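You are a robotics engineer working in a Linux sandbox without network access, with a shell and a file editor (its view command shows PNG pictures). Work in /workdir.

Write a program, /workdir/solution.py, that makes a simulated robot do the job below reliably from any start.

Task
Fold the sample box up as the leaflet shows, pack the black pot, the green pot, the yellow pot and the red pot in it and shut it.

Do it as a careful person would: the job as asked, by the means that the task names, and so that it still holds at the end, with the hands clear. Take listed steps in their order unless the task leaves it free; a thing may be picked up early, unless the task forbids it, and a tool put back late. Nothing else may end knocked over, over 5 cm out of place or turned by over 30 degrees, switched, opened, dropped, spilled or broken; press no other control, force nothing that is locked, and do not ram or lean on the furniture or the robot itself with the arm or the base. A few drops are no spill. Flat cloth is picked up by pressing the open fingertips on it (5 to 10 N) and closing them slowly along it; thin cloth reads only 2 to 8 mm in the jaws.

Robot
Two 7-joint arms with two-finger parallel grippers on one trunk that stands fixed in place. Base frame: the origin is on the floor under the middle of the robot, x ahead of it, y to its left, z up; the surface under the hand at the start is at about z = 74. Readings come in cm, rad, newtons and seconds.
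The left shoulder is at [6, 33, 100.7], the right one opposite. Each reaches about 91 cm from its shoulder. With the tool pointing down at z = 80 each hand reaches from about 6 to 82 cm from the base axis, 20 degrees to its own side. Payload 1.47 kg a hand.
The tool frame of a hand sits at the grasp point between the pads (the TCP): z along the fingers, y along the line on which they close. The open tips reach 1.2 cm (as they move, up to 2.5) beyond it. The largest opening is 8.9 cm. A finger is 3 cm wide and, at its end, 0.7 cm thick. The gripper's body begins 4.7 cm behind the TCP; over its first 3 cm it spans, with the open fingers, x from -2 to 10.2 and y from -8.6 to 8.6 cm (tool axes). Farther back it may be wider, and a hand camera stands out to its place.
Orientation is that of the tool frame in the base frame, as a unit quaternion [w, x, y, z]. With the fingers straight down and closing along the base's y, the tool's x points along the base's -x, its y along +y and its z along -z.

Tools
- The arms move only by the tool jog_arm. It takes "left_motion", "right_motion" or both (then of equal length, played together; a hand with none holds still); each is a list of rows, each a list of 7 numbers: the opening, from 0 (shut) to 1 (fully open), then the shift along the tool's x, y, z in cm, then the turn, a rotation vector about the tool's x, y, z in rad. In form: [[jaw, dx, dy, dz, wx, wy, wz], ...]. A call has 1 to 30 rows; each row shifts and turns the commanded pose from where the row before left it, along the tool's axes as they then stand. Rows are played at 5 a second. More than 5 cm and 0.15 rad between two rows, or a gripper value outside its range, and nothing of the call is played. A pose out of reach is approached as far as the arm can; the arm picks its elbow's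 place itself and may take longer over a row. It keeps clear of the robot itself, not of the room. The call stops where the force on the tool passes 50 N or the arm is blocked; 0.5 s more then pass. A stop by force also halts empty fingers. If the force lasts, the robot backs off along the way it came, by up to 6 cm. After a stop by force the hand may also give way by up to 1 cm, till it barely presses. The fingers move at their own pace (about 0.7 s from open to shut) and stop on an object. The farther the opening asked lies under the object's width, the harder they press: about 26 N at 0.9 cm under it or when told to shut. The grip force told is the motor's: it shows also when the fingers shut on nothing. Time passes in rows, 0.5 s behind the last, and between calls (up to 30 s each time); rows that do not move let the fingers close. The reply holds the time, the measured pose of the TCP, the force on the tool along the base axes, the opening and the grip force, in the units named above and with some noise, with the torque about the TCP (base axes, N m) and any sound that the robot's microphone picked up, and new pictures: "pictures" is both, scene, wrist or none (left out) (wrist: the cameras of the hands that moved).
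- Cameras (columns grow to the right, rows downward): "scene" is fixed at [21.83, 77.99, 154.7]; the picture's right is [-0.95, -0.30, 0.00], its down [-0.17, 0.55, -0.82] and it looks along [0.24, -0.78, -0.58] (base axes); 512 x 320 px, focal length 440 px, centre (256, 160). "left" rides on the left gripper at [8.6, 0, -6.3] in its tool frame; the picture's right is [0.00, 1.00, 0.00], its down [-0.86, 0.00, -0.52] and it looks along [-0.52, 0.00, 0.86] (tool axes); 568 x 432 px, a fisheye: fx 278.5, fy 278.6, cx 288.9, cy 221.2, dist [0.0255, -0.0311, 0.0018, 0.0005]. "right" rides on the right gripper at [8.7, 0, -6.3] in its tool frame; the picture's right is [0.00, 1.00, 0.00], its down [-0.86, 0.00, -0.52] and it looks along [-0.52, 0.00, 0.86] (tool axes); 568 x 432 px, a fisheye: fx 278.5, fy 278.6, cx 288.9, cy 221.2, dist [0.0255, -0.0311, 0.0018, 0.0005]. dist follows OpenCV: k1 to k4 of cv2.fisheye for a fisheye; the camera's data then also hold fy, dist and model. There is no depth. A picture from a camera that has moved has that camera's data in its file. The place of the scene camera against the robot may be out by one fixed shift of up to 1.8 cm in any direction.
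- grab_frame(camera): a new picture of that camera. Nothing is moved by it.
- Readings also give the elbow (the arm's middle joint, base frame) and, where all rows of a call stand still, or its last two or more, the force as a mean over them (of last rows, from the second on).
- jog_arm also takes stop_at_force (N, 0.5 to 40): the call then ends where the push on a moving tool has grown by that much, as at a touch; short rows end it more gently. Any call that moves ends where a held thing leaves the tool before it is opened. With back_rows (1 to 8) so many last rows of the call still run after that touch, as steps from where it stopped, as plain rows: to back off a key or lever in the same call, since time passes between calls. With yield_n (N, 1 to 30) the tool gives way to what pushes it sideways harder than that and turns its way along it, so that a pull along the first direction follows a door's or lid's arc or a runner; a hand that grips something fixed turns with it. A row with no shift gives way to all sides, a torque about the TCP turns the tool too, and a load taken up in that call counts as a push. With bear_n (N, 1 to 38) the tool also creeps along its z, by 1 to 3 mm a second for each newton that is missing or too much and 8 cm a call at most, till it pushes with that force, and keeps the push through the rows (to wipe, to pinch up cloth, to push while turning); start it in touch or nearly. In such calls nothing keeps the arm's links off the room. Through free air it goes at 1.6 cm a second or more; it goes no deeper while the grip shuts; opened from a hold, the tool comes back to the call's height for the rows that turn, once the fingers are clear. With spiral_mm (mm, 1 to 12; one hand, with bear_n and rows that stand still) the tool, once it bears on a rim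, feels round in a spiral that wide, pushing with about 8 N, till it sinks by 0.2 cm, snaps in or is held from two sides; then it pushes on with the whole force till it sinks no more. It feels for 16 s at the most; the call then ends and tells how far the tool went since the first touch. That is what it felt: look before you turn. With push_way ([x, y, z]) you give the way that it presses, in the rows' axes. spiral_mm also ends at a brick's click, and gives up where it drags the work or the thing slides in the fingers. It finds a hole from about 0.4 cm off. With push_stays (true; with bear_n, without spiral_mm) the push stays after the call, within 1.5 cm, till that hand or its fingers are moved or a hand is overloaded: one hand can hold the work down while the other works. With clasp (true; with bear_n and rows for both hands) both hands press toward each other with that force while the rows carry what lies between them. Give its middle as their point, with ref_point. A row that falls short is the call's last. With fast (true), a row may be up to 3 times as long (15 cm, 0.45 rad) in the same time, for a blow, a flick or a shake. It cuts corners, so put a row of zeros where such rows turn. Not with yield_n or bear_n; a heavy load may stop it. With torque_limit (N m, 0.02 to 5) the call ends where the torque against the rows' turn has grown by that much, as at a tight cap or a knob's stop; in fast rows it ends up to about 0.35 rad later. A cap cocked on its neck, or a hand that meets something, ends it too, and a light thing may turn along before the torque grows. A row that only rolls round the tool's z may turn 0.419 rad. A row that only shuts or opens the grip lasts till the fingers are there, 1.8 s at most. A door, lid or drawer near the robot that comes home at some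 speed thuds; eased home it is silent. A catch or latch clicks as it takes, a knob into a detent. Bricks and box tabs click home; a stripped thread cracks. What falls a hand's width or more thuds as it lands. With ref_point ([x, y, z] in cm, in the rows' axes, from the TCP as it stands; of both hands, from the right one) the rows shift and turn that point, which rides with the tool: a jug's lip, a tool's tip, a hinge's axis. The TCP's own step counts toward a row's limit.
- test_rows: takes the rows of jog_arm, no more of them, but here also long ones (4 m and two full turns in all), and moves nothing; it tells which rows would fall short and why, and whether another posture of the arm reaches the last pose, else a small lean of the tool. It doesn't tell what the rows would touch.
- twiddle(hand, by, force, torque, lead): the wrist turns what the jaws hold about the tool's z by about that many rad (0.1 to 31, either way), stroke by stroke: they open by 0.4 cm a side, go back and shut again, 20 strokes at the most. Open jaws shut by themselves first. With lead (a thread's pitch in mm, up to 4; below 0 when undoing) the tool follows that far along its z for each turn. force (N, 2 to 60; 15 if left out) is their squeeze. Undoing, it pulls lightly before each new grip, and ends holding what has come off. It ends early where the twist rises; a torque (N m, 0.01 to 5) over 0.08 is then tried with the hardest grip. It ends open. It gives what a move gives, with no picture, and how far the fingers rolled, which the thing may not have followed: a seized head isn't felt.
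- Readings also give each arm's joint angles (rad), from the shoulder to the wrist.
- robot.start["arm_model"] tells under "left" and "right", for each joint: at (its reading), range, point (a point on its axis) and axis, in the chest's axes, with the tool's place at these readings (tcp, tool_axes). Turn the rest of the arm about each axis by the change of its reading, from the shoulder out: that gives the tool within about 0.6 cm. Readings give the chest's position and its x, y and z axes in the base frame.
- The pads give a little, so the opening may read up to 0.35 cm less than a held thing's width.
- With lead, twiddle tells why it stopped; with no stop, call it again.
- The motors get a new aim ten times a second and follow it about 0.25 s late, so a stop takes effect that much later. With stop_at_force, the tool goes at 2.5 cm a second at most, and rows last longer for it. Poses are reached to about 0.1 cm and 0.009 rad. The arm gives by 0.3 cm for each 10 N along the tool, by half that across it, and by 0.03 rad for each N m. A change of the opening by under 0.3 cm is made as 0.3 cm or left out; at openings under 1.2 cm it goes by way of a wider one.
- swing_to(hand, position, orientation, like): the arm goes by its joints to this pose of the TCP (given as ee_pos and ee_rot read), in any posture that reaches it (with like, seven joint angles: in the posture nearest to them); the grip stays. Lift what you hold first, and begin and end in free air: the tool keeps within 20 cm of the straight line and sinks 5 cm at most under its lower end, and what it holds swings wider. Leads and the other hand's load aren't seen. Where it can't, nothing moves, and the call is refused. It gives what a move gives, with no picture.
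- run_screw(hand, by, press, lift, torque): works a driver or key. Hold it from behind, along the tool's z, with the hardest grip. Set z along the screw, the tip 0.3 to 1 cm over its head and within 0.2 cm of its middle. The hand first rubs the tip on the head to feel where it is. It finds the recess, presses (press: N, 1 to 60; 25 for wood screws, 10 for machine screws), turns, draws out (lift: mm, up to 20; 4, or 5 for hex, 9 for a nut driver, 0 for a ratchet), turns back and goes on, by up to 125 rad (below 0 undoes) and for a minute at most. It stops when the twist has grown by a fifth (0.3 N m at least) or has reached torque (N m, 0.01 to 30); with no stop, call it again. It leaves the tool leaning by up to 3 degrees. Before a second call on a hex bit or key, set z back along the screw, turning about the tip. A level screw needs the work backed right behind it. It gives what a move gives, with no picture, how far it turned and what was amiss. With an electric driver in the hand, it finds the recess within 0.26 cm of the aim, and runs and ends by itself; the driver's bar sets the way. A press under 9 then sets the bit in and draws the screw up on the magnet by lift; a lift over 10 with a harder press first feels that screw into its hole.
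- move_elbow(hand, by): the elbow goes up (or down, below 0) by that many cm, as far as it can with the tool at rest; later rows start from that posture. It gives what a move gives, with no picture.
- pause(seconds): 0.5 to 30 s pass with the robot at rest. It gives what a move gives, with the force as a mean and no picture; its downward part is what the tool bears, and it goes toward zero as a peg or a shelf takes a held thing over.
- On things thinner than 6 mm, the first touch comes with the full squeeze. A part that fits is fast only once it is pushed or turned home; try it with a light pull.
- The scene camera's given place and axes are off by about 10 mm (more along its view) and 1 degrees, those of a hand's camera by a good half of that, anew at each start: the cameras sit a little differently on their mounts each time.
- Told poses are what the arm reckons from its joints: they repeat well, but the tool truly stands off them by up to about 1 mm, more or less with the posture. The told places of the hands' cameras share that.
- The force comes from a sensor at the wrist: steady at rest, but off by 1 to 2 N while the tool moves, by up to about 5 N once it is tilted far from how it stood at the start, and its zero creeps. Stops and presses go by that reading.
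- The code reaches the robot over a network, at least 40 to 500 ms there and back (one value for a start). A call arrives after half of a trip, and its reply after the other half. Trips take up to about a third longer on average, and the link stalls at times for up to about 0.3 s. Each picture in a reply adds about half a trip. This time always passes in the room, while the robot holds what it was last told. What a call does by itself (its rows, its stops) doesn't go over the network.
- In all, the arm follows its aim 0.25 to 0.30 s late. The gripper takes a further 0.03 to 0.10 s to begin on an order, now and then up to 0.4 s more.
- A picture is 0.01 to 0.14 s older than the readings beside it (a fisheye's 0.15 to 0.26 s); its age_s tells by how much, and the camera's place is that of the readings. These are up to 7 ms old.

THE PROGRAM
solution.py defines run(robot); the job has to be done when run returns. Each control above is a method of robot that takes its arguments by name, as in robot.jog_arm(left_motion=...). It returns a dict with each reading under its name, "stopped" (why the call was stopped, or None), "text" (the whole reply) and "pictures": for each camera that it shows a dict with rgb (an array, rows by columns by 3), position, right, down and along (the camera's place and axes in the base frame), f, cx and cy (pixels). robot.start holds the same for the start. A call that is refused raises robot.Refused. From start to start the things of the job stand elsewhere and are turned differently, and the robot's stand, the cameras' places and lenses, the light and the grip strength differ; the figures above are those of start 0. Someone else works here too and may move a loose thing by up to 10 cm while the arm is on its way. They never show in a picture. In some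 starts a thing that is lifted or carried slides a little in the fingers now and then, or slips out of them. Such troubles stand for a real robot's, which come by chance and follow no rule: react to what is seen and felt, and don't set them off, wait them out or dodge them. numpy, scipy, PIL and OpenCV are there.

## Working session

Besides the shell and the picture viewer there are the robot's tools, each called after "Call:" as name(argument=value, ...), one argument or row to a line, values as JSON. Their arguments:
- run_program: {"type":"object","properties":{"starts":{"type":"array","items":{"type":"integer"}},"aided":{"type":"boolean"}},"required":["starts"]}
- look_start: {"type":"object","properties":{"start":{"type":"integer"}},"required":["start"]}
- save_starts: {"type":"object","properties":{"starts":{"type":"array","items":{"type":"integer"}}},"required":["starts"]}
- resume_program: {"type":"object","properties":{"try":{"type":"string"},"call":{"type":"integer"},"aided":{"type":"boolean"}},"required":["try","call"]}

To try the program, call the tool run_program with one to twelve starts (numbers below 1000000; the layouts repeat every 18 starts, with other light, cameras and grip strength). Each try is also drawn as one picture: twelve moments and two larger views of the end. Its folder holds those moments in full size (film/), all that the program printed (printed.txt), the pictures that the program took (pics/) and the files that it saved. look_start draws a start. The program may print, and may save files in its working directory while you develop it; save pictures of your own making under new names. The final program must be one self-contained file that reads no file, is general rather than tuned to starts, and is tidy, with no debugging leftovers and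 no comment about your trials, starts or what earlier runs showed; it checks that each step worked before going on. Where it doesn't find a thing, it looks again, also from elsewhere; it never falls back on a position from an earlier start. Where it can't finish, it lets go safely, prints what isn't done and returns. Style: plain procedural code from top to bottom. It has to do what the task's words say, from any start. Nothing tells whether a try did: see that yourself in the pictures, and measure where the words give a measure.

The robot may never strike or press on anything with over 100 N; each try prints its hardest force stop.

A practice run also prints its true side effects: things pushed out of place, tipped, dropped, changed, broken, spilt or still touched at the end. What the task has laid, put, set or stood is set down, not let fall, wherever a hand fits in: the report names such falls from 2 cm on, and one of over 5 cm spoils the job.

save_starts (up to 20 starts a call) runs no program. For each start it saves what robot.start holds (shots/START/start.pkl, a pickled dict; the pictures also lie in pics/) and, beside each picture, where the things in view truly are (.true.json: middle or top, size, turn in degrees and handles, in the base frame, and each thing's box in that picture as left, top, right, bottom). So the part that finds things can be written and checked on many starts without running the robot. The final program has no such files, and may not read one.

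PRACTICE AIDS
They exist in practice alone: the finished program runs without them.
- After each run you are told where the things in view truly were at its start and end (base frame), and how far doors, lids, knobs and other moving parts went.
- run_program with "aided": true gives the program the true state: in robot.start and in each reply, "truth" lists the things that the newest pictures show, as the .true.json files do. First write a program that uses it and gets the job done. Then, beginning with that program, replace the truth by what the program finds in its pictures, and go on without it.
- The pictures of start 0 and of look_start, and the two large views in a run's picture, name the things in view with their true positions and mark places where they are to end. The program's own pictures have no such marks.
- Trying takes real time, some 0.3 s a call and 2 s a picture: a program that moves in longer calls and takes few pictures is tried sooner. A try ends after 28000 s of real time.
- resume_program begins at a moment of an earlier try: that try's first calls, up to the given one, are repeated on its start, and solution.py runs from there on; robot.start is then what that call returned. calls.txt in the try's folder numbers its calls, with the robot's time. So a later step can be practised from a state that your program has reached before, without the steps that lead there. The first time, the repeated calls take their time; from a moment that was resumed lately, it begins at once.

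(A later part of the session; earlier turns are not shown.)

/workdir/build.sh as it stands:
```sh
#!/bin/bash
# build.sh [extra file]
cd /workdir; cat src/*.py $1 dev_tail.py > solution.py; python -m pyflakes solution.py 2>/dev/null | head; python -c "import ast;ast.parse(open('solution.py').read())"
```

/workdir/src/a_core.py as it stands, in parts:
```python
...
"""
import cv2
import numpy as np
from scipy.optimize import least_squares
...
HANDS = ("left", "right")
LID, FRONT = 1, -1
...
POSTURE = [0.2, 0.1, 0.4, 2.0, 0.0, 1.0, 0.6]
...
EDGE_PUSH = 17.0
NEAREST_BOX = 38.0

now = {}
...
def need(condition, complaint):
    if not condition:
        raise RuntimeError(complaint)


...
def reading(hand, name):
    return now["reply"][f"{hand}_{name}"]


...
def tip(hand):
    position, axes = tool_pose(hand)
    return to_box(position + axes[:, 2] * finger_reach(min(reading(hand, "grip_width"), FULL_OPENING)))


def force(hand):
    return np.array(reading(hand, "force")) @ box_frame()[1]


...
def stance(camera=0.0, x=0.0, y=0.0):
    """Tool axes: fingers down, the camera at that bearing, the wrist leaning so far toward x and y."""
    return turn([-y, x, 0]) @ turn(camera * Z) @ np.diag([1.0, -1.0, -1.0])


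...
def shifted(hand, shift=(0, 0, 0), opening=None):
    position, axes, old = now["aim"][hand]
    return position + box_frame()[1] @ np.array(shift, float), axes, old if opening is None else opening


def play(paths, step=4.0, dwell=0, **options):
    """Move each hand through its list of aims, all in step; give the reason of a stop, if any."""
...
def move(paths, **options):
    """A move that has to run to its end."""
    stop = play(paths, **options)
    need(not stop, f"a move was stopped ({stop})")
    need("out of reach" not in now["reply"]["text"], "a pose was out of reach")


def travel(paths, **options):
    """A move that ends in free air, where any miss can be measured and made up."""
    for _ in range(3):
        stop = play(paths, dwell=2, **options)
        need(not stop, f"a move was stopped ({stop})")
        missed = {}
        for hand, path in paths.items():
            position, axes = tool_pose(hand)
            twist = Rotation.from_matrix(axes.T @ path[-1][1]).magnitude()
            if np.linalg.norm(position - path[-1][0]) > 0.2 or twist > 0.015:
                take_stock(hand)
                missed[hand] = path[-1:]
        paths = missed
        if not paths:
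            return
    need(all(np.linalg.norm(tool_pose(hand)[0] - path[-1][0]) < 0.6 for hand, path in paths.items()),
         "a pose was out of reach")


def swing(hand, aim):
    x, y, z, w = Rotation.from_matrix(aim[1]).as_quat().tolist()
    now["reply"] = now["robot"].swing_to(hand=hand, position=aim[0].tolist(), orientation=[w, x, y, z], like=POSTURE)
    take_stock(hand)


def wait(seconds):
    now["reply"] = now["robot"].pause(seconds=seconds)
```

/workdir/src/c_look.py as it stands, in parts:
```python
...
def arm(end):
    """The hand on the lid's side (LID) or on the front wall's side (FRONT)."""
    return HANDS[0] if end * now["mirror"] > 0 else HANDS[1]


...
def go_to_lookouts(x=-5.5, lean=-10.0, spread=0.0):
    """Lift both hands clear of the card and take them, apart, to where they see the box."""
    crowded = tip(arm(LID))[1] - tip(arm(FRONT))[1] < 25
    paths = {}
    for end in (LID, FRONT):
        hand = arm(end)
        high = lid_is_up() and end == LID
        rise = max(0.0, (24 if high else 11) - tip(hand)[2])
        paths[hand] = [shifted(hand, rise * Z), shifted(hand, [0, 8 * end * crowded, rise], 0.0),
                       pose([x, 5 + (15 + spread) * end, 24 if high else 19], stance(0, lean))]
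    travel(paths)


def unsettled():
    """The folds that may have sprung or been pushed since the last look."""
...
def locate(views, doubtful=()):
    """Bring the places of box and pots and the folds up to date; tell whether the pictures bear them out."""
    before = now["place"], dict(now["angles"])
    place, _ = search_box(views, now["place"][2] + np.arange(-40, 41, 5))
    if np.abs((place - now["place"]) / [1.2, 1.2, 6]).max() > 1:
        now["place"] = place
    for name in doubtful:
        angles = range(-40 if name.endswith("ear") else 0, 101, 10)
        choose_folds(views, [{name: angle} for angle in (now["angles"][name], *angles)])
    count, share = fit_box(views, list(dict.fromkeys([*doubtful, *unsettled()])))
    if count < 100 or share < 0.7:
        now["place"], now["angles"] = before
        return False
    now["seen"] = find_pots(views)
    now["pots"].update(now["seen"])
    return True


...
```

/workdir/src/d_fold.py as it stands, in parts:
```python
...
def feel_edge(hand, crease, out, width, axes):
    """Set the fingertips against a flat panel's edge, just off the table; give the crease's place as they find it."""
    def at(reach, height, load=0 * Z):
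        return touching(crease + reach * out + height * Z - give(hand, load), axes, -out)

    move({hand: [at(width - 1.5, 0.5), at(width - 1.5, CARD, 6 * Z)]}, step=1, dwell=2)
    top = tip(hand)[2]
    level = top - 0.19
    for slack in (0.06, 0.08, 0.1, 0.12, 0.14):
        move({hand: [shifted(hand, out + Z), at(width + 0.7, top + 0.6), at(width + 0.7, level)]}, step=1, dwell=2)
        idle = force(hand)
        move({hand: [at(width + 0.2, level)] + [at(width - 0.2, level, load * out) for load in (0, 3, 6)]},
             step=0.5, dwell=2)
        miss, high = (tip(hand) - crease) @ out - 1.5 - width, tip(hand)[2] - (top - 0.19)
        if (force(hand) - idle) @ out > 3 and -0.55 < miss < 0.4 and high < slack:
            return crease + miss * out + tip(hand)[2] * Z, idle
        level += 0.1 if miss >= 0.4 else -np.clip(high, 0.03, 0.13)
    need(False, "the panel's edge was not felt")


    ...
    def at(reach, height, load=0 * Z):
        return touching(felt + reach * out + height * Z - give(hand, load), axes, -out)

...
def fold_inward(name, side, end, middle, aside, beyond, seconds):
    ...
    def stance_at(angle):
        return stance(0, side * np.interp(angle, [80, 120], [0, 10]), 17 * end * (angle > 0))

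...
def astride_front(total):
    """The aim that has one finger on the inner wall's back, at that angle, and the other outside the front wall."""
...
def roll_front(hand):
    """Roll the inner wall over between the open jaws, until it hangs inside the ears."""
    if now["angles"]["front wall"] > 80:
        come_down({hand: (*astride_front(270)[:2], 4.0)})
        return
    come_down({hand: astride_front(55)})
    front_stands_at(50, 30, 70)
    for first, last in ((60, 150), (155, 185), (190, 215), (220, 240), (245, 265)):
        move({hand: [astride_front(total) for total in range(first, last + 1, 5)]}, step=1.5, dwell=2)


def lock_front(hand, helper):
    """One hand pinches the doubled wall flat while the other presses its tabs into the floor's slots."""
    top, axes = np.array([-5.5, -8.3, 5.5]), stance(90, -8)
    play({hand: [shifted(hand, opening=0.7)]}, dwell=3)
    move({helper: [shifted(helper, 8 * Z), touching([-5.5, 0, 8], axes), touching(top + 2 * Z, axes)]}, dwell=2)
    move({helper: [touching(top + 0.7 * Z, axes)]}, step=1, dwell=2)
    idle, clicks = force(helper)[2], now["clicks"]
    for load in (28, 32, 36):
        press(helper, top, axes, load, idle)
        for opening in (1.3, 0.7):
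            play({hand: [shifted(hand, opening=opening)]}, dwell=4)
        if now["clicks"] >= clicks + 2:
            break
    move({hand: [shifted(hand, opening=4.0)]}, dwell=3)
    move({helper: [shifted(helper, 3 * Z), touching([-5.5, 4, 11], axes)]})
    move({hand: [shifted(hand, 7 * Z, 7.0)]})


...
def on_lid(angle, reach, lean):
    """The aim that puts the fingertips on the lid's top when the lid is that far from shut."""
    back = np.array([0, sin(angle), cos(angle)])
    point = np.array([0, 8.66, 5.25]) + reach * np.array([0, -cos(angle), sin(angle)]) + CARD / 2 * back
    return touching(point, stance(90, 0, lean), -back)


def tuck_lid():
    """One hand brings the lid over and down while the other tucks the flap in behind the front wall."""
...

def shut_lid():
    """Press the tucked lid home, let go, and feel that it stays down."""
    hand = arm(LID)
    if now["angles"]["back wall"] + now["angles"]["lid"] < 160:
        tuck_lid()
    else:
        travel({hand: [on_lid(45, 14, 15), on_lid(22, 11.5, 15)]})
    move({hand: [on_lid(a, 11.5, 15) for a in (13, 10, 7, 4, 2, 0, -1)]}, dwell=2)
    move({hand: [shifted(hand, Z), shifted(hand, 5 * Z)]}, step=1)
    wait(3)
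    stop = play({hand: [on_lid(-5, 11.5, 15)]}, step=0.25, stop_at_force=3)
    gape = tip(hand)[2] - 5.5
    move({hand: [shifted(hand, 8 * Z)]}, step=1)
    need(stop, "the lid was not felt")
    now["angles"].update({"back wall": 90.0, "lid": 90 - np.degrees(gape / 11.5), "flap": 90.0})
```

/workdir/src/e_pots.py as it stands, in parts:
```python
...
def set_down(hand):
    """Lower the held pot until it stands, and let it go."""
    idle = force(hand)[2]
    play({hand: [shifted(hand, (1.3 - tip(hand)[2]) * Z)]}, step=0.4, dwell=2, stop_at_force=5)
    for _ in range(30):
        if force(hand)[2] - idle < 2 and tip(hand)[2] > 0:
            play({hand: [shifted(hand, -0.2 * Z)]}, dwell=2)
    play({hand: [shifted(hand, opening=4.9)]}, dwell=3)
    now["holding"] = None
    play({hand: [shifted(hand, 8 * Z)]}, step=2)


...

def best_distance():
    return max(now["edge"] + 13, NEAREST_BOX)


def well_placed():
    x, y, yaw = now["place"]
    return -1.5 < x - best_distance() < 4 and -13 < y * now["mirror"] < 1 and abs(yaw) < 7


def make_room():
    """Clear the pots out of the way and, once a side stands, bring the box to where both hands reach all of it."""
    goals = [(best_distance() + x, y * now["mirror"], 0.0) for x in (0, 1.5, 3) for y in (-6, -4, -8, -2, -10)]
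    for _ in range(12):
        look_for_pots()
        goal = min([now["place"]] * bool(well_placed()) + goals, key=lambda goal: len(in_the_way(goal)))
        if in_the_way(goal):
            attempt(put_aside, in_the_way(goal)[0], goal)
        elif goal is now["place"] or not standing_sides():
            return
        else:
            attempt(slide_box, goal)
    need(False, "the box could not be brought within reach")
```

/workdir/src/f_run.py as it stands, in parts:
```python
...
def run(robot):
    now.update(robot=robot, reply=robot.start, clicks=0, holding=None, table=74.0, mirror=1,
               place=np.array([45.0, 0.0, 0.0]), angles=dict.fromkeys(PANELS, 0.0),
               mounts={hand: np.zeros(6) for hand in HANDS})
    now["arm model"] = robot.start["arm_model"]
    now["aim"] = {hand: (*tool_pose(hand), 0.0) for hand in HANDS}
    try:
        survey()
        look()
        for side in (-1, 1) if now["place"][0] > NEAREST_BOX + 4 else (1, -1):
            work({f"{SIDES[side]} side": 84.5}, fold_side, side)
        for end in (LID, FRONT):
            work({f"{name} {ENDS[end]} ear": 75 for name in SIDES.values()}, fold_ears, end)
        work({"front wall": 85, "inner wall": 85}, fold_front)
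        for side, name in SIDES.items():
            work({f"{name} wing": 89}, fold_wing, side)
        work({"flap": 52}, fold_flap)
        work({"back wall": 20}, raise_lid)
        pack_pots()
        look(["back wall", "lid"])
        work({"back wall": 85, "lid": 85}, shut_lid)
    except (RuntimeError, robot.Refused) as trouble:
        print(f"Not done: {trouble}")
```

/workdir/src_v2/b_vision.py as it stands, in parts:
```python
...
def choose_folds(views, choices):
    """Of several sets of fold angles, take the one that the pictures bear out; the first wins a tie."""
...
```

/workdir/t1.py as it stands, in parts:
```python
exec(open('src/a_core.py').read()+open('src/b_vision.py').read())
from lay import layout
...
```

```bash
cd /workdir; cat > ed.py <<'E'
def sub(p,a,b):
    s=open(p).read(); assert s.count(a)==1,(p,a,s.count(a)); open(p,'w').write(s.replace(a,b))
def between(p,a,b,new):
    s=open(p).read(); i=s.index(a); j=s.index(b,i) if b else len(s); open(p,'w').write(s[:i]+new+s[j:])
A,B,C,D,E,F=[f'/workdir/src/{n}.py' for n in ('a_core','b_vision','c_look','d_fold','e_pots','f_run')]
E
python - <<'X'
exec(open('/workdir/ed.py').read())
sub(A,'NEAREST_BOX = 38.0','NEAREST_BOX = 39.0')
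sub(A,'import cv2\n','from itertools import product\n\nimport cv2\n')
sub(A,'''def wait(seconds):''','''def straighten(hand):
    """Bring an arm whose elbow has wandered back to its usual posture; the hand ends where it is."""
    if np.abs(np.subtract(reading(hand, "joint angles"), POSTURE))[[0, 2, 4]].max() > 0.7:
        try:
            swing(hand, now["aim"][hand])
        except now["robot"].Refused:
            pass


def wait(seconds):''')
sub(A,'''def travel(paths''','''def squeeze(paths, **options):
    """A move in which springy card may come loose between the fingers without harm."""
    stop = play(paths, **options)
    if stop:
        need("held thing" in stop, f"a move was stopped ({stop})")
        move({hand: path[-1:] for hand, path in paths.items()}, **options)


def travel(paths''')
sub(C,'''    travel(paths)
''','''    travel(paths)
    for hand in HANDS:
        straighten(hand)
''')
sub(C,'''    for name in doubtful:
        angles = range(-40 if name.endswith("ear") else 0, 101, 10)
        choose_folds(views, [{name: angle} for angle in (now["angles"][name], *angles)])
''','''    for first in range(0, len(doubtful), 2):
        pair = doubtful[first:first + 2]
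        ranges = [(now["angles"][name], *range(-40 if name.endswith("ear") else 0, 101, 10)) for name in pair]
        choose_folds(views, [dict(zip(pair, angles)) for angles in product(*ranges)])
''')
sub(D,'''        move({hand: [astride_front(total) for total in range(first, last + 1, 5)]}, step=1.5, dwell=2)''','''        squeeze({hand: [astride_front(total) for total in range(first, last + 1, 5)]}, step=1.5, dwell=2)''')
sub(D,'''    play({hand: [shifted(hand, opening=0.7)]}, dwell=3)''','''    squeeze({hand: [shifted(hand, opening=0.7)]}, dwell=3)''')
sub(D,'''        for opening in (1.3, 0.7):
            play({hand: [shifted(hand, opening=opening)]}, dwell=4)
        if now["clicks"] >= clicks + 2:
            break
''','''        if now["clicks"] >= clicks + 2:
            break
        for opening in (1.3, 0.7):
            squeeze({hand: [shifted(hand, opening=opening)]}, dwell=4)
''')
sub(D,'''        return stance(0, side * np.interp(angle, [80, 120], [0, 10]), 17 * end * (angle > 0))''',
'''        return stance(0, np.interp(angle, [0, 80, 120], [0, 8 * (side < 0), 10 * side]), 17 * end * (angle > 0))''')
sub(D,'''        idle = force(hand)
        move({hand: [at(width + 0.2, level)]''','''        if tip(hand)[2] < top - 0.22:
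            level += top - 0.18 - tip(hand)[2]
            move({hand: [at(width + 0.7, level)]}, dwell=2)
        idle = force(hand)
        move({hand: [at(width + 0.2, level)]''')
sub(D,"    level = top - 0.19\n","    level = top - 0.16\n")
between(D,'def shut_lid',None,'''def shut_lid():
    """Press the tucked lid home and give it time to spring up, should it not hold."""
    hand = arm(LID)
    if now["angles"]["back wall"] + now["angles"]["lid"] < 165:
        tuck_lid()
    else:
        travel({hand: [on_lid(45, 14, 15), on_lid(22, 11.5, 15)]})
    move({hand: [on_lid(a, 11.5, 15) for a in (13, 10, 7, 4, 2, 0, -1.5)]}, dwell=2)
    now["angles"].update({"back wall": 90.0, "lid": 90.0, "flap": 90.0})
    move({hand: [shifted(hand, Z), shifted(hand, 8 * Z)]}, step=1)
    wait(5)
''')
between(E,'def best_distance','def make_room','''def best_distance():
    """How far from the robot the box is best worked on: clear of the table's edge and of the robot's body."""
    return max(now["edge"] + 13, NEAREST_BOX)


def well_placed():
    x, y, yaw = now["place"]
    within = best_distance() - 1.2 < x < min(best_distance() + 4, now["edge"] + 21)
    return within and -13 < y * now["mirror"] < 1 and abs(yaw) < 7


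''')
sub(E,"for x in (0, 1.5, 3) for y","for x in (0, 1) for y")
sub(F,"NEAREST_BOX + 4","NEAREST_BOX + 3")
sub(F,'{"back wall": 85, "lid": 85}','{"back wall": 84, "lid": 84}')
X
./build.sh
```

```text
(no output)
```

Call:
run_program(
  starts=[3,13,4,7,15,9],
  aided=true,
)

```text
start 3: the program ran to its end; ended at 796 s after 351 calls; force stops 0; side effects: none; picture: runs/048_start3/film.png
truly, at the start (base frame, cm): sample box middle [35.7, -0.2, 74.1], turned -160.0 degrees; black pot middle [55.9, 1.4, 75.2], turned 150.0 degrees; sample box inside top [35.7, -0.4, 74.3], turned -160.0 degrees; green pot middle [58.6, 11.6, 75.2], turned -14.0 degrees; yellow pot middle [54.5, 21.3, 75.2], turned 19.0 degrees; red pot middle [58.2, -12.2, 75.2], turned 171.0 degrees; sample box lid middle [43.2, -20.8, 74.1], turned to 0.0 degrees (shut 90.0, open 0.0); sample box back wall middle [39.5, -10.8, 74.1], turned to -0.0 degrees (shut 90.0, open 0.0); sample box left lid wing middle [52.4, -17.8, 74.1], turned to 0.0 degrees (shut 90.0, open 0.0); sample box right lid wing middle [34.3, -24.5, 74.1], turned to 0.0 degrees (shut 90.0, open 0.0); sample box left back ear middle [49.6, -7.0, 74.1], turned to 0.0 degrees (shut 90.0, open 0.0); sample box lid flap middle [46.8, -30.4, 74.1], turned to 0.0 degrees (shut 90.0, open 0.0); sample box right back ear middle [29.5, -14.4, 74.1], turned to 0.0 degrees (shut 90.0, open 0.0); sample box left front ear middle [41.8, 14.0, 74.1], turned to -0.0 degrees (shut 90.0, open 0.0); sample box inner wall middle [29.8, 15.7, 74.1], turned to -0.0 degrees (shut 90.0, open 0.0); sample box wall top middle [30.8, 13.0, 74.1], turned to -0.0 degrees (shut 90.0, open 0.0)
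truly, at the end (base frame, cm): sample box inside top [39.8, 5.5, 74.3], turned -179.0 degrees; sample box wall top middle [39.6, 14.1, 79.3], turned to 87.4 degrees (shut 90.0, open 0.0); sample box lid flap middle [39.6, 13.3, 77.0], turned to 89.1 degrees (shut 90.0, open 0.0); sample box front wall middle [39.6, 14.4, 76.7], turned to 89.4 degrees (shut 90.0, open 0.0); sample box inner wall middle [39.6, 13.7, 76.8], turned to 91.8 degrees (shut 90.0, open 0.0); sample box lid middle [39.8, 5.2, 79.2], turned to 91.0 degrees (shut 90.0, open 0.0); sample box right lid wing middle [32.1, 5.4, 77.2], turned to 92.2 degrees (shut 90.0, open 0.0); sample box right side middle [31.6, 5.6, 76.7], turned to 89.2 degrees (shut 90.0, open 0.0); sample box left lid wing middle [47.3, 5.6, 77.2], turned to 93.0 degrees (shut 90.0, open 0.0); sample box left side middle [47.9, 5.8, 76.7], turned to 89.2 degrees (shut 90.0, open 0.0); sample box back wall middle [39.9, -3.0, 76.7], turned to 89.5 degrees (shut 90.0, open 0.0); sample box leaflet middle [73.8, 9.3, 87.3], turned -90.0 degrees
truly, parts that move: sample box lid turns from 90 (shut) to 0 (open) degrees: 0 at the start, -0.3 to 91 on the way, 91 at the end; sample box back wall turns from 90 (shut) to 0 (open) degrees: -0 at the start, -1.1 to 90.5 on the way, 89.5 at the end; sample box left lid wing turns from 90 (shut) to 0 (open) degrees: 0 at the start, 0 to 162.1 on the way, 93 at the end; sample box right lid wing turns from 90 (shut) to 0 (open) degrees: 0 at the start, -0.1 to 160.6 on the way, 92.2 at the end; sample box left back ear turns from 90 (shut) to 0 (open) degrees: 0 at the start, -27 to 161.6 on the way, 90.3 at the end; sample box lid flap turns from 90 (shut) to 0 (open) degrees: 0 at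 the start, 0 to 122.5 on the way, 89.1 at the end; sample box right back ear turns from 90 (shut) to 0 (open) degrees: 0 at the start, -21.8 to 164.6 on the way, 91.6 at the end; sample box left front ear turns from 90 (shut) to 0 (open) degrees: -0 at the start, -27.1 to 159.8 on the way, 89.6 at the end

start 13: the program ran to its end; ended at 1124 s after 470 calls; force stops 0; side effects: none; picture: runs/048_start13/film.png
truly, at the start (base frame, cm): sample box middle [36.3, -13.9, 74.1], turned -162.0 degrees; black pot middle [43.8, 9.2, 75.2], turned 62.0 degrees; sample box inside top [36.4, -14.0, 74.3], turned -162.0 degrees; green pot middle [50.7, 16.6, 75.2], turned 127.0 degrees; yellow pot middle [57.4, -2.9, 75.2], turned -96.0 degrees; red pot middle [56.7, -14.2, 75.2], turned 106.0 degrees; sample box back wall middle [39.9, -24.5, 74.1], turned to -0.0 degrees (shut 90.0, open 0.0); sample box lid middle [43.3, -34.7, 74.1], turned to 0.0 degrees (shut 90.0, open 0.0); sample box left front ear middle [42.9, 0.2, 74.1], turned to -0.0 degrees (shut 90.0, open 0.0); sample box left back ear middle [50.0, -21.1, 74.1], turned to 0.0 degrees (shut 90.0, open 0.0); sample box left lid wing middle [52.6, -31.9, 74.1], turned to 0.0 degrees (shut 90.0, open 0.0); sample box right back ear middle [29.7, -27.8, 74.1], turned to 0.0 degrees (shut 90.0, open 0.0); sample box right lid wing middle [34.2, -38.0, 74.1], turned to 0.0 degrees (shut 90.0, open 0.0); sample box inner wall middle [31.0, 2.2, 74.1], turned to -0.0 degrees (shut 90.0, open 0.0); sample box left side middle [46.5, -10.5, 74.1], turned to -0.0 degrees (shut 90.0, open 0.0); sample box lid flap middle [46.5, -44.4, 74.1], turned to 0.0 degrees (shut 90.0, open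 0.0)
truly, at the end (base frame, cm): sample box inside top [39.1, 5.7, 74.3], turned 180.0 degrees; sample box wall top middle [39.1, 14.2, 79.3], turned to 83.9 degrees (shut 90.0, open 0.0); sample box lid flap middle [39.1, 13.4, 77.2], turned to 87.4 degrees (shut 90.0, open 0.0); sample box inner wall middle [39.1, 13.8, 76.8], turned to 95.2 degrees (shut 90.0, open 0.0); sample box front wall middle [39.1, 14.5, 76.7], turned to 89.5 degrees (shut 90.0, open 0.0); sample box lid middle [39.1, 5.1, 79.3], turned to 92.3 degrees (shut 90.0, open 0.0); sample box right lid wing middle [31.5, 5.5, 77.3], turned to 92.4 degrees (shut 90.0, open 0.0); sample box right side middle [30.9, 5.9, 76.7], turned to 89.4 degrees (shut 90.0, open 0.0); sample box left lid wing middle [46.7, 5.5, 77.3], turned to 93.1 degrees (shut 90.0, open 0.0); sample box left side middle [47.3, 5.8, 76.7], turned to 89.3 degrees (shut 90.0, open 0.0); sample box back wall middle [39.1, -2.9, 76.7], turned to 87.6 degrees (shut 90.0, open 0.0); sample box leaflet middle [73.5, -4.1, 87.3], turned -93.0 degrees
truly, parts that move: sample box back wall turns from 90 (shut) to 0 (open) degrees: -0 at the start, -0.3 to 90.5 on the way, 87.6 at the end; sample box lid turns from 90 (shut) to 0 (open) degrees: 0 at the start, -0.7 to 92.3 on the way, 92.3 at the end; sample box left front ear turns from 90 (shut) to 0 (open) degrees: -0 at the start, -25.8 to 162.5 on the way, 89.6 at the end; sample box left back ear turns from 90 (shut) to 0 (open) degrees: 0 at the start, -25.7 to 163.4 on the way, 91.1 at the end; sample box left lid wing turns from 90 (shut) to 0 (open) degrees: 0 at the start, 0 to 161.8 on the way, 93.1 at the end; sample box right back ear turns from 90 (shut) to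 0 (open) degrees: 0 at the start, -27.9 to 162.6 on the way, 90.8 at the end; sample box right lid wing turns from 90 (shut) to 0 (open) degrees: 0 at the start, -0.1 to 160.6 on the way, 92.4 at the end; sample box inner wall turns from 90 (shut) to 0 (open) degrees: -0 at the start, -0.6 to 135.9 on the way, 95.2 at the end

start 4: the program ran to its end; ended at 863 s after 355 calls; force stops 0; side effects: none; picture: runs/048_start4/film.png
truly, at the start (base frame, cm): sample box middle [39.1, -7.7, 74.1], turned -4.0 degrees; black pot middle [57.5, 8.1, 75.2], turned -38.0 degrees; sample box inside top [39.1, -7.5, 74.3], turned -4.0 degrees; green pot middle [49.9, -28.2, 75.2], turned -153.0 degrees; yellow pot middle [56.9, -6.9, 75.2], turned -82.0 degrees; red pot middle [57.3, -14.6, 75.2], turned -52.0 degrees; sample box lid middle [40.7, 14.2, 74.1], turned to 0.0 degrees (shut 90.0, open 0.0); sample box right lid wing middle [50.4, 13.8, 74.1], turned to 0.0 degrees (shut 90.0, open 0.0); sample box inner wall middle [37.9, -24.6, 74.1], turned to -0.0 degrees (shut 90.0, open 0.0); sample box back wall middle [39.9, 3.5, 74.1], turned to -0.0 degrees (shut 90.0, open 0.0); sample box wall top middle [38.1, -21.8, 74.1], turned to -0.0 degrees (shut 90.0, open 0.0); sample box right back ear middle [50.6, 2.7, 74.1], turned to 0.0 degrees (shut 90.0, open 0.0); sample box lid flap middle [41.4, 24.4, 74.1], turned to 0.0 degrees (shut 90.0, open 0.0); sample box left lid wing middle [31.1, 15.2, 74.1], turned to 0.0 degrees (shut 90.0, open 0.0); sample box front wall middle [38.3, -18.9, 74.1], turned to -0.0 degrees (shut 90.0, open 0.0); sample box right front ear middle [49.0, -19.7, 74.1], turned to -0.0 degrees (shut 90.0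, open 0.0)
truly, at the end (base frame, cm): sample box inside top [39.6, -7.7, 74.3], turned -4.0 degrees; sample box wall top middle [39.1, -16.2, 79.3], turned to 78.8 degrees (shut 90.0, open 0.0); sample box inner wall middle [39.1, -15.8, 76.9], turned to 100.2 degrees (shut 90.0, open 0.0); sample box front wall middle [39.0, -16.5, 76.7], turned to 89.6 degrees (shut 90.0, open 0.0); sample box lid flap middle [39.1, -15.5, 76.8], turned to 89.0 degrees (shut 90.0, open 0.0); sample box lid middle [39.7, -7.4, 79.1], turned to 91.3 degrees (shut 90.0, open 0.0); sample box left lid wing middle [32.0, -7.1, 77.1], turned to 90.2 degrees (shut 90.0, open 0.0); sample box left side middle [31.5, -7.3, 76.7], turned to 89.4 degrees (shut 90.0, open 0.0); sample box right lid wing middle [47.2, -8.2, 77.1], turned to 94.1 degrees (shut 90.0, open 0.0); sample box right side middle [47.8, -8.4, 76.7], turned to 89.3 degrees (shut 90.0, open 0.0); sample box back wall middle [40.2, 0.8, 76.7], turned to 90.1 degrees (shut 90.0, open 0.0); sample box leaflet middle [73.0, -4.5, 87.3], turned -94.0 degrees
truly, parts that move: sample box lid turns from 90 (shut) to 0 (open) degrees: 0 at the start, -1.2 to 91.3 on the way, 91.3 at the end; sample box right lid wing turns from 90 (shut) to 0 (open) degrees: 0 at the start, 0 to 163.2 on the way, 94.1 at the end; sample box inner wall turns from 90 (shut) to 0 (open) degrees: -0 at the start, -0 to 133.7 on the way, 100.2 at the end; sample box back wall turns from 90 (shut) to 0 (open) degrees: -0 at the start, -0.2 to 90.5 on the way, 90.1 at the end; sample box wall top turns from 90 (shut) to 0 (open) degrees: -0 at the start, -0 to 80.6 on the way, 78.8 at the end; sample box right back ear turns from 90 (shut) to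 0 (open) degrees: 0 at the start, -26 to 161.8 on the way, 90.2 at the end; sample box lid flap turns from 90 (shut) to 0 (open) degrees: 0 at the start, 0 to 123.3 on the way, 89 at the end; sample box left lid wing turns from 90 (shut) to 0 (open) degrees: 0 at the start, -0.1 to 156.9 on the way, 90.2 at the end

start 7: the program ran to its end; ended at 911 s after 344 calls; force stops 0; side effects: none; picture: runs/048_start7/film.png
truly, at the start (base frame, cm): sample box middle [39.3, -18.8, 74.1], turned -7.0 degrees; black pot middle [58.4, -6.6, 75.2], turned 31.0 degrees; sample box inside top [39.4, -18.6, 74.3], turned -7.0 degrees; green pot middle [60.9, 0.4, 75.2], turned 147.0 degrees; yellow pot middle [58.0, 14.6, 75.2], turned 101.0 degrees; red pot middle [61.5, -19.0, 75.2], turned 117.0 degrees; sample box front wall middle [38.1, -29.9, 74.1], turned to -0.0 degrees (shut 90.0, open 0.0); sample box right front ear middle [48.7, -31.1, 74.1], turned to -0.0 degrees (shut 90.0, open 0.0); sample box wall top middle [37.7, -32.8, 74.1], turned to -0.0 degrees (shut 90.0, open 0.0); sample box right side middle [50.0, -20.0, 74.1], turned to -0.0 degrees (shut 90.0, open 0.0); sample box inner wall middle [37.4, -35.6, 74.1], turned to -0.0 degrees (shut 90.0, open 0.0); sample box left front ear middle [27.4, -28.7, 74.1], turned to -0.0 degrees (shut 90.0, open 0.0); sample box lid flap middle [43.0, 13.2, 74.1], turned to 0.0 degrees (shut 90.0, open 0.0); sample box lid middle [41.8, 3.0, 74.1], turned to 0.0 degrees (shut 90.0, open 0.0); sample box left lid wing middle [32.3, 4.5, 74.1], turned to 0.0 degrees (shut 90.0, open 0.0); sample box left side middle [28.7, -17.5, 74.1], turned to -0.0 degrees (shut 90.0, open 0.0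)
truly, at the end (base frame, cm): sample box middle [39.0, -9.9, 74.1], turned -1.0 degrees; sample box inside top [39.0, -9.7, 74.3], turned -1.0 degrees; sample box wall top middle [38.9, -18.2, 79.3], turned to 80.8 degrees (shut 90.0, open 0.0); sample box lid flap middle [38.9, -17.4, 77.5], turned to 88.3 degrees (shut 90.0, open 0.0); sample box inner wall middle [38.9, -17.8, 76.8], turned to 98.3 degrees (shut 90.0, open 0.0); sample box front wall middle [38.9, -18.5, 76.7], turned to 89.5 degrees (shut 90.0, open 0.0); sample box lid middle [39.0, -9.1, 79.4], turned to 91.2 degrees (shut 90.0, open 0.0); sample box left side middle [30.8, -9.8, 76.7], turned to 89.3 degrees (shut 90.0, open 0.0); sample box right lid wing middle [46.5, -9.6, 77.5], turned to 94.6 degrees (shut 90.0, open 0.0); sample box right side middle [47.1, -9.9, 76.7], turned to 89.3 degrees (shut 90.0, open 0.0); sample box back wall middle [39.0, -1.1, 76.7], turned to 87.5 degrees (shut 90.0, open 0.0)
truly, parts that move: sample box front wall turns from 90 (shut) to 0 (open) degrees: -0 at the start, -0.2 to 90.5 on the way, 89.5 at the end; sample box right front ear turns from 90 (shut) to 0 (open) degrees: -0 at the start, -26 to 162.3 on the way, 89.6 at the end; sample box wall top turns from 90 (shut) to 0 (open) degrees: -0 at the start, -0 to 82.1 on the way, 80.8 at the end; sample box right side turns from 90 (shut) to 0 (open) degrees: -0 at the start, -0 to 145.5 on the way, 89.3 at the end; sample box inner wall turns from 90 (shut) to 0 (open) degrees: -0 at the start, -0 to 133.8 on the way, 98.3 at the end; sample box left front ear turns from 90 (shut) to 0 (open) degrees: -0 at the start, -24.6 to 161.3 on the way, 89.6 at the end; sample box lid flap turns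 from 90 (shut) to 0 (open) degrees: 0 at the start, 0 to 125.1 on the way, 88.3 at the end; sample box lid turns from 90 (shut) to 0 (open) degrees: 0 at the start, -0.5 to 91.2 on the way, 91.2 at the end

start 15: the program ran to its end; ended at 851 s after 342 calls; force stops 0; side effects: none; picture: runs/048_start15/film.png
truly, at the start (base frame, cm): sample box middle [36.5, 7.3, 74.1], turned -9.0 degrees; black pot middle [56.6, 15.7, 75.2], turned -123.0 degrees; sample box inside top [36.6, 7.5, 74.3], turned -9.0 degrees; green pot middle [62.5, 5.8, 75.2], turned 178.0 degrees; yellow pot middle [63.5, 27.3, 75.2], turned 17.0 degrees; red pot middle [59.7, -6.1, 75.2], turned 116.0 degrees; sample box lid flap middle [41.7, 39.1, 74.1], turned to 0.0 degrees (shut 90.0, open 0.0); sample box right lid wing middle [49.7, 27.7, 74.1], turned to 0.0 degrees (shut 90.0, open 0.0); sample box lid middle [40.1, 29.0, 74.1], turned to 0.0 degrees (shut 90.0, open 0.0); sample box wall top middle [34.3, -6.6, 74.1], turned to -0.0 degrees (shut 90.0, open 0.0); sample box inner wall middle [33.8, -9.4, 74.1], turned to -0.0 degrees (shut 90.0, open 0.0); sample box front wall middle [34.7, -3.8, 74.1], turned to -0.0 degrees (shut 90.0, open 0.0); sample box left lid wing middle [30.6, 30.8, 74.1], turned to 0.0 degrees (shut 90.0, open 0.0); sample box right back ear middle [48.9, 16.6, 74.1], turned to 0.0 degrees (shut 90.0, open 0.0); sample box right front ear middle [45.3, -5.5, 74.1], turned to -0.0 degrees (shut 90.0, open 0.0); sample box back wall middle [38.3, 18.4, 74.1], turned to -0.0 degrees (shut 90.0, open 0.0)
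truly, at the end (base frame, cm): sample box inside top [38.9, -3.6, 74.3], turned 0.0 degrees; sample box wall top middle [38.9, -12.1, 79.3], turned to 83.8 degrees (shut 90.0, open 0.0); sample box inner wall middle [38.9, -11.7, 76.8], turned to 95.4 degrees (shut 90.0, open 0.0); sample box front wall middle [38.9, -12.4, 76.7], turned to 89.5 degrees (shut 90.0, open 0.0); sample box lid flap middle [38.9, -11.4, 76.7], turned to 88.7 degrees (shut 90.0, open 0.0); sample box lid middle [38.9, -3.3, 79.0], turned to 91.5 degrees (shut 90.0, open 0.0); sample box left lid wing middle [31.2, -3.5, 77.0], turned to 90.5 degrees (shut 90.0, open 0.0); sample box left side middle [30.7, -3.7, 76.7], turned to 89.4 degrees (shut 90.0, open 0.0); sample box right lid wing middle [46.5, -3.6, 77.0], turned to 93.9 degrees (shut 90.0, open 0.0); sample box right side middle [47.1, -3.8, 76.7], turned to 89.4 degrees (shut 90.0, open 0.0); sample box back wall middle [39.0, 4.9, 76.7], turned to 90.1 degrees (shut 90.0, open 0.0)
truly, parts that move: sample box lid flap turns from 90 (shut) to 0 (open) degrees: 0 at the start, 0 to 122.3 on the way, 88.7 at the end; sample box right lid wing turns from 90 (shut) to 0 (open) degrees: 0 at the start, 0 to 162.8 on the way, 93.9 at the end; sample box lid turns from 90 (shut) to 0 (open) degrees: 0 at the start, -0.3 to 91.5 on the way, 91.5 at the end; sample box wall top turns from 90 (shut) to 0 (open) degrees: -0 at the start, -0 to 84.2 on the way, 83.8 at the end; sample box inner wall turns from 90 (shut) to 0 (open) degrees: -0 at the start, -0 to 129.2 on the way, 95.4 at the end; sample box front wall turns from 90 (shut) to 0 (open) degrees: -0 at the start, -0.2 to 90.5 on the way, 89.5 at the end; sample box left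 lid wing turns from 90 (shut) to 0 (open) degrees: 0 at the start, -0.1 to 157.3 on the way, 90.5 at the end; sample box right back ear turns from 90 (shut) to 0 (open) degrees: 0 at the start, -25.9 to 160.8 on the way, 90.1 at the end

start 9: the program ran to its end; ended at 926 s after 357 calls; force stops 1, the hardest at 50 N; side effects: none; picture: runs/048_start9/film.png
truly, at the start (base frame, cm): sample box middle [47.1, -9.7, 74.1], turned 4.0 degrees; black pot middle [65.4, 15.4, 75.2], turned 108.0 degrees; sample box inside top [47.1, -9.5, 74.3], turned 4.0 degrees; green pot middle [57.2, 31.3, 75.2], turned -23.0 degrees; yellow pot middle [64.9, 4.4, 75.2], turned 73.0 degrees; red pot middle [67.0, -8.9, 75.2], turned 153.0 degrees; sample box front wall middle [47.8, -20.9, 74.1], turned to -0.0 degrees (shut 90.0, open 0.0); sample box left front ear middle [37.1, -21.6, 74.1], turned to -0.0 degrees (shut 90.0, open 0.0); sample box wall top middle [48.0, -23.8, 74.1], turned to -0.0 degrees (shut 90.0, open 0.0); sample box left side middle [36.4, -10.4, 74.1], turned to -0.0 degrees (shut 90.0, open 0.0); sample box inner wall middle [48.2, -26.6, 74.1], turned to -0.0 degrees (shut 90.0, open 0.0); sample box lid middle [45.7, 12.2, 74.1], turned to 0.0 degrees (shut 90.0, open 0.0); sample box lid flap middle [45.0, 22.4, 74.1], turned to 0.0 degrees (shut 90.0, open 0.0); sample box left lid wing middle [36.0, 11.9, 74.1], turned to 0.0 degrees (shut 90.0, open 0.0); sample box right lid wing middle [55.3, 13.2, 74.1], turned to 0.0 degrees (shut 90.0, open 0.0); sample box right front ear middle [58.5, -20.2, 74.1], turned to -0.0 degrees (shut 90.0, open 0.0)
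truly, at the end (base frame, cm): sample box inside top [42.9, -5.7, 74.3], turned 0.0 degrees; sample box wall top middle [42.9, -14.3, 79.3], turned to 85.9 degrees (shut 90.0, open 0.0); sample box inner wall middle [42.9, -13.9, 76.8], turned to 93.3 degrees (shut 90.0, open 0.0); sample box front wall middle [42.9, -14.6, 76.7], turned to 89.4 degrees (shut 90.0, open 0.0); sample box lid flap middle [42.9, -13.6, 76.7], turned to 89.0 degrees (shut 90.0, open 0.0); sample box lid middle [42.9, -5.4, 79.0], turned to 91.3 degrees (shut 90.0, open 0.0); sample box left lid wing middle [35.3, -5.7, 77.0], turned to 92.6 degrees (shut 90.0, open 0.0); sample box left side middle [34.7, -5.9, 76.7], turned to 89.4 degrees (shut 90.0, open 0.0); sample box right lid wing middle [50.4, -5.7, 77.0], turned to 94.2 degrees (shut 90.0, open 0.0); sample box right side middle [51.1, -5.9, 76.7], turned to 89.4 degrees (shut 90.0, open 0.0); sample box back wall middle [42.9, 2.7, 76.7], turned to 90.3 degrees (shut 90.0, open 0.0)
truly, parts that move: sample box front wall turns from 90 (shut) to 0 (open) degrees: -0 at the start, -0.2 to 90.6 on the way, 89.4 at the end; sample box left front ear turns from 90 (shut) to 0 (open) degrees: -0 at the start, -23.9 to 165.2 on the way, 89.6 at the end; sample box wall top turns from 90 (shut) to 0 (open) degrees: -0 at the start, -0 to 87.6 on the way, 85.9 at the end; sample box left side turns from 90 (shut) to 0 (open) degrees: -0 at the start, -0.1 to 144.7 on the way, 89.4 at the end; sample box inner wall turns from 90 (shut) to 0 (open) degrees: -0 at the start, -0 to 131.6 on the way, 93.3 at the end; sample box lid turns from 90 (shut) to 0 (open) degrees: 0 at the start, -0.3 to 91.3 on the way, 91.3 at the end; sample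 box lid flap turns from 90 (shut) to 0 (open) degrees: 0 at the start, 0 to 121.5 on the way, 89 at the end; sample box left lid wing turns from 90 (shut) to 0 (open) degrees: 0 at the start, -0.1 to 160.1 on the way, 92.6 at the end
fold_wing: a move was stopped (stopped in row 2 (left hand): the force on the tool passed its limit at 50 N (the readings are from after the stop); the commanded pose is now the measured one)
```

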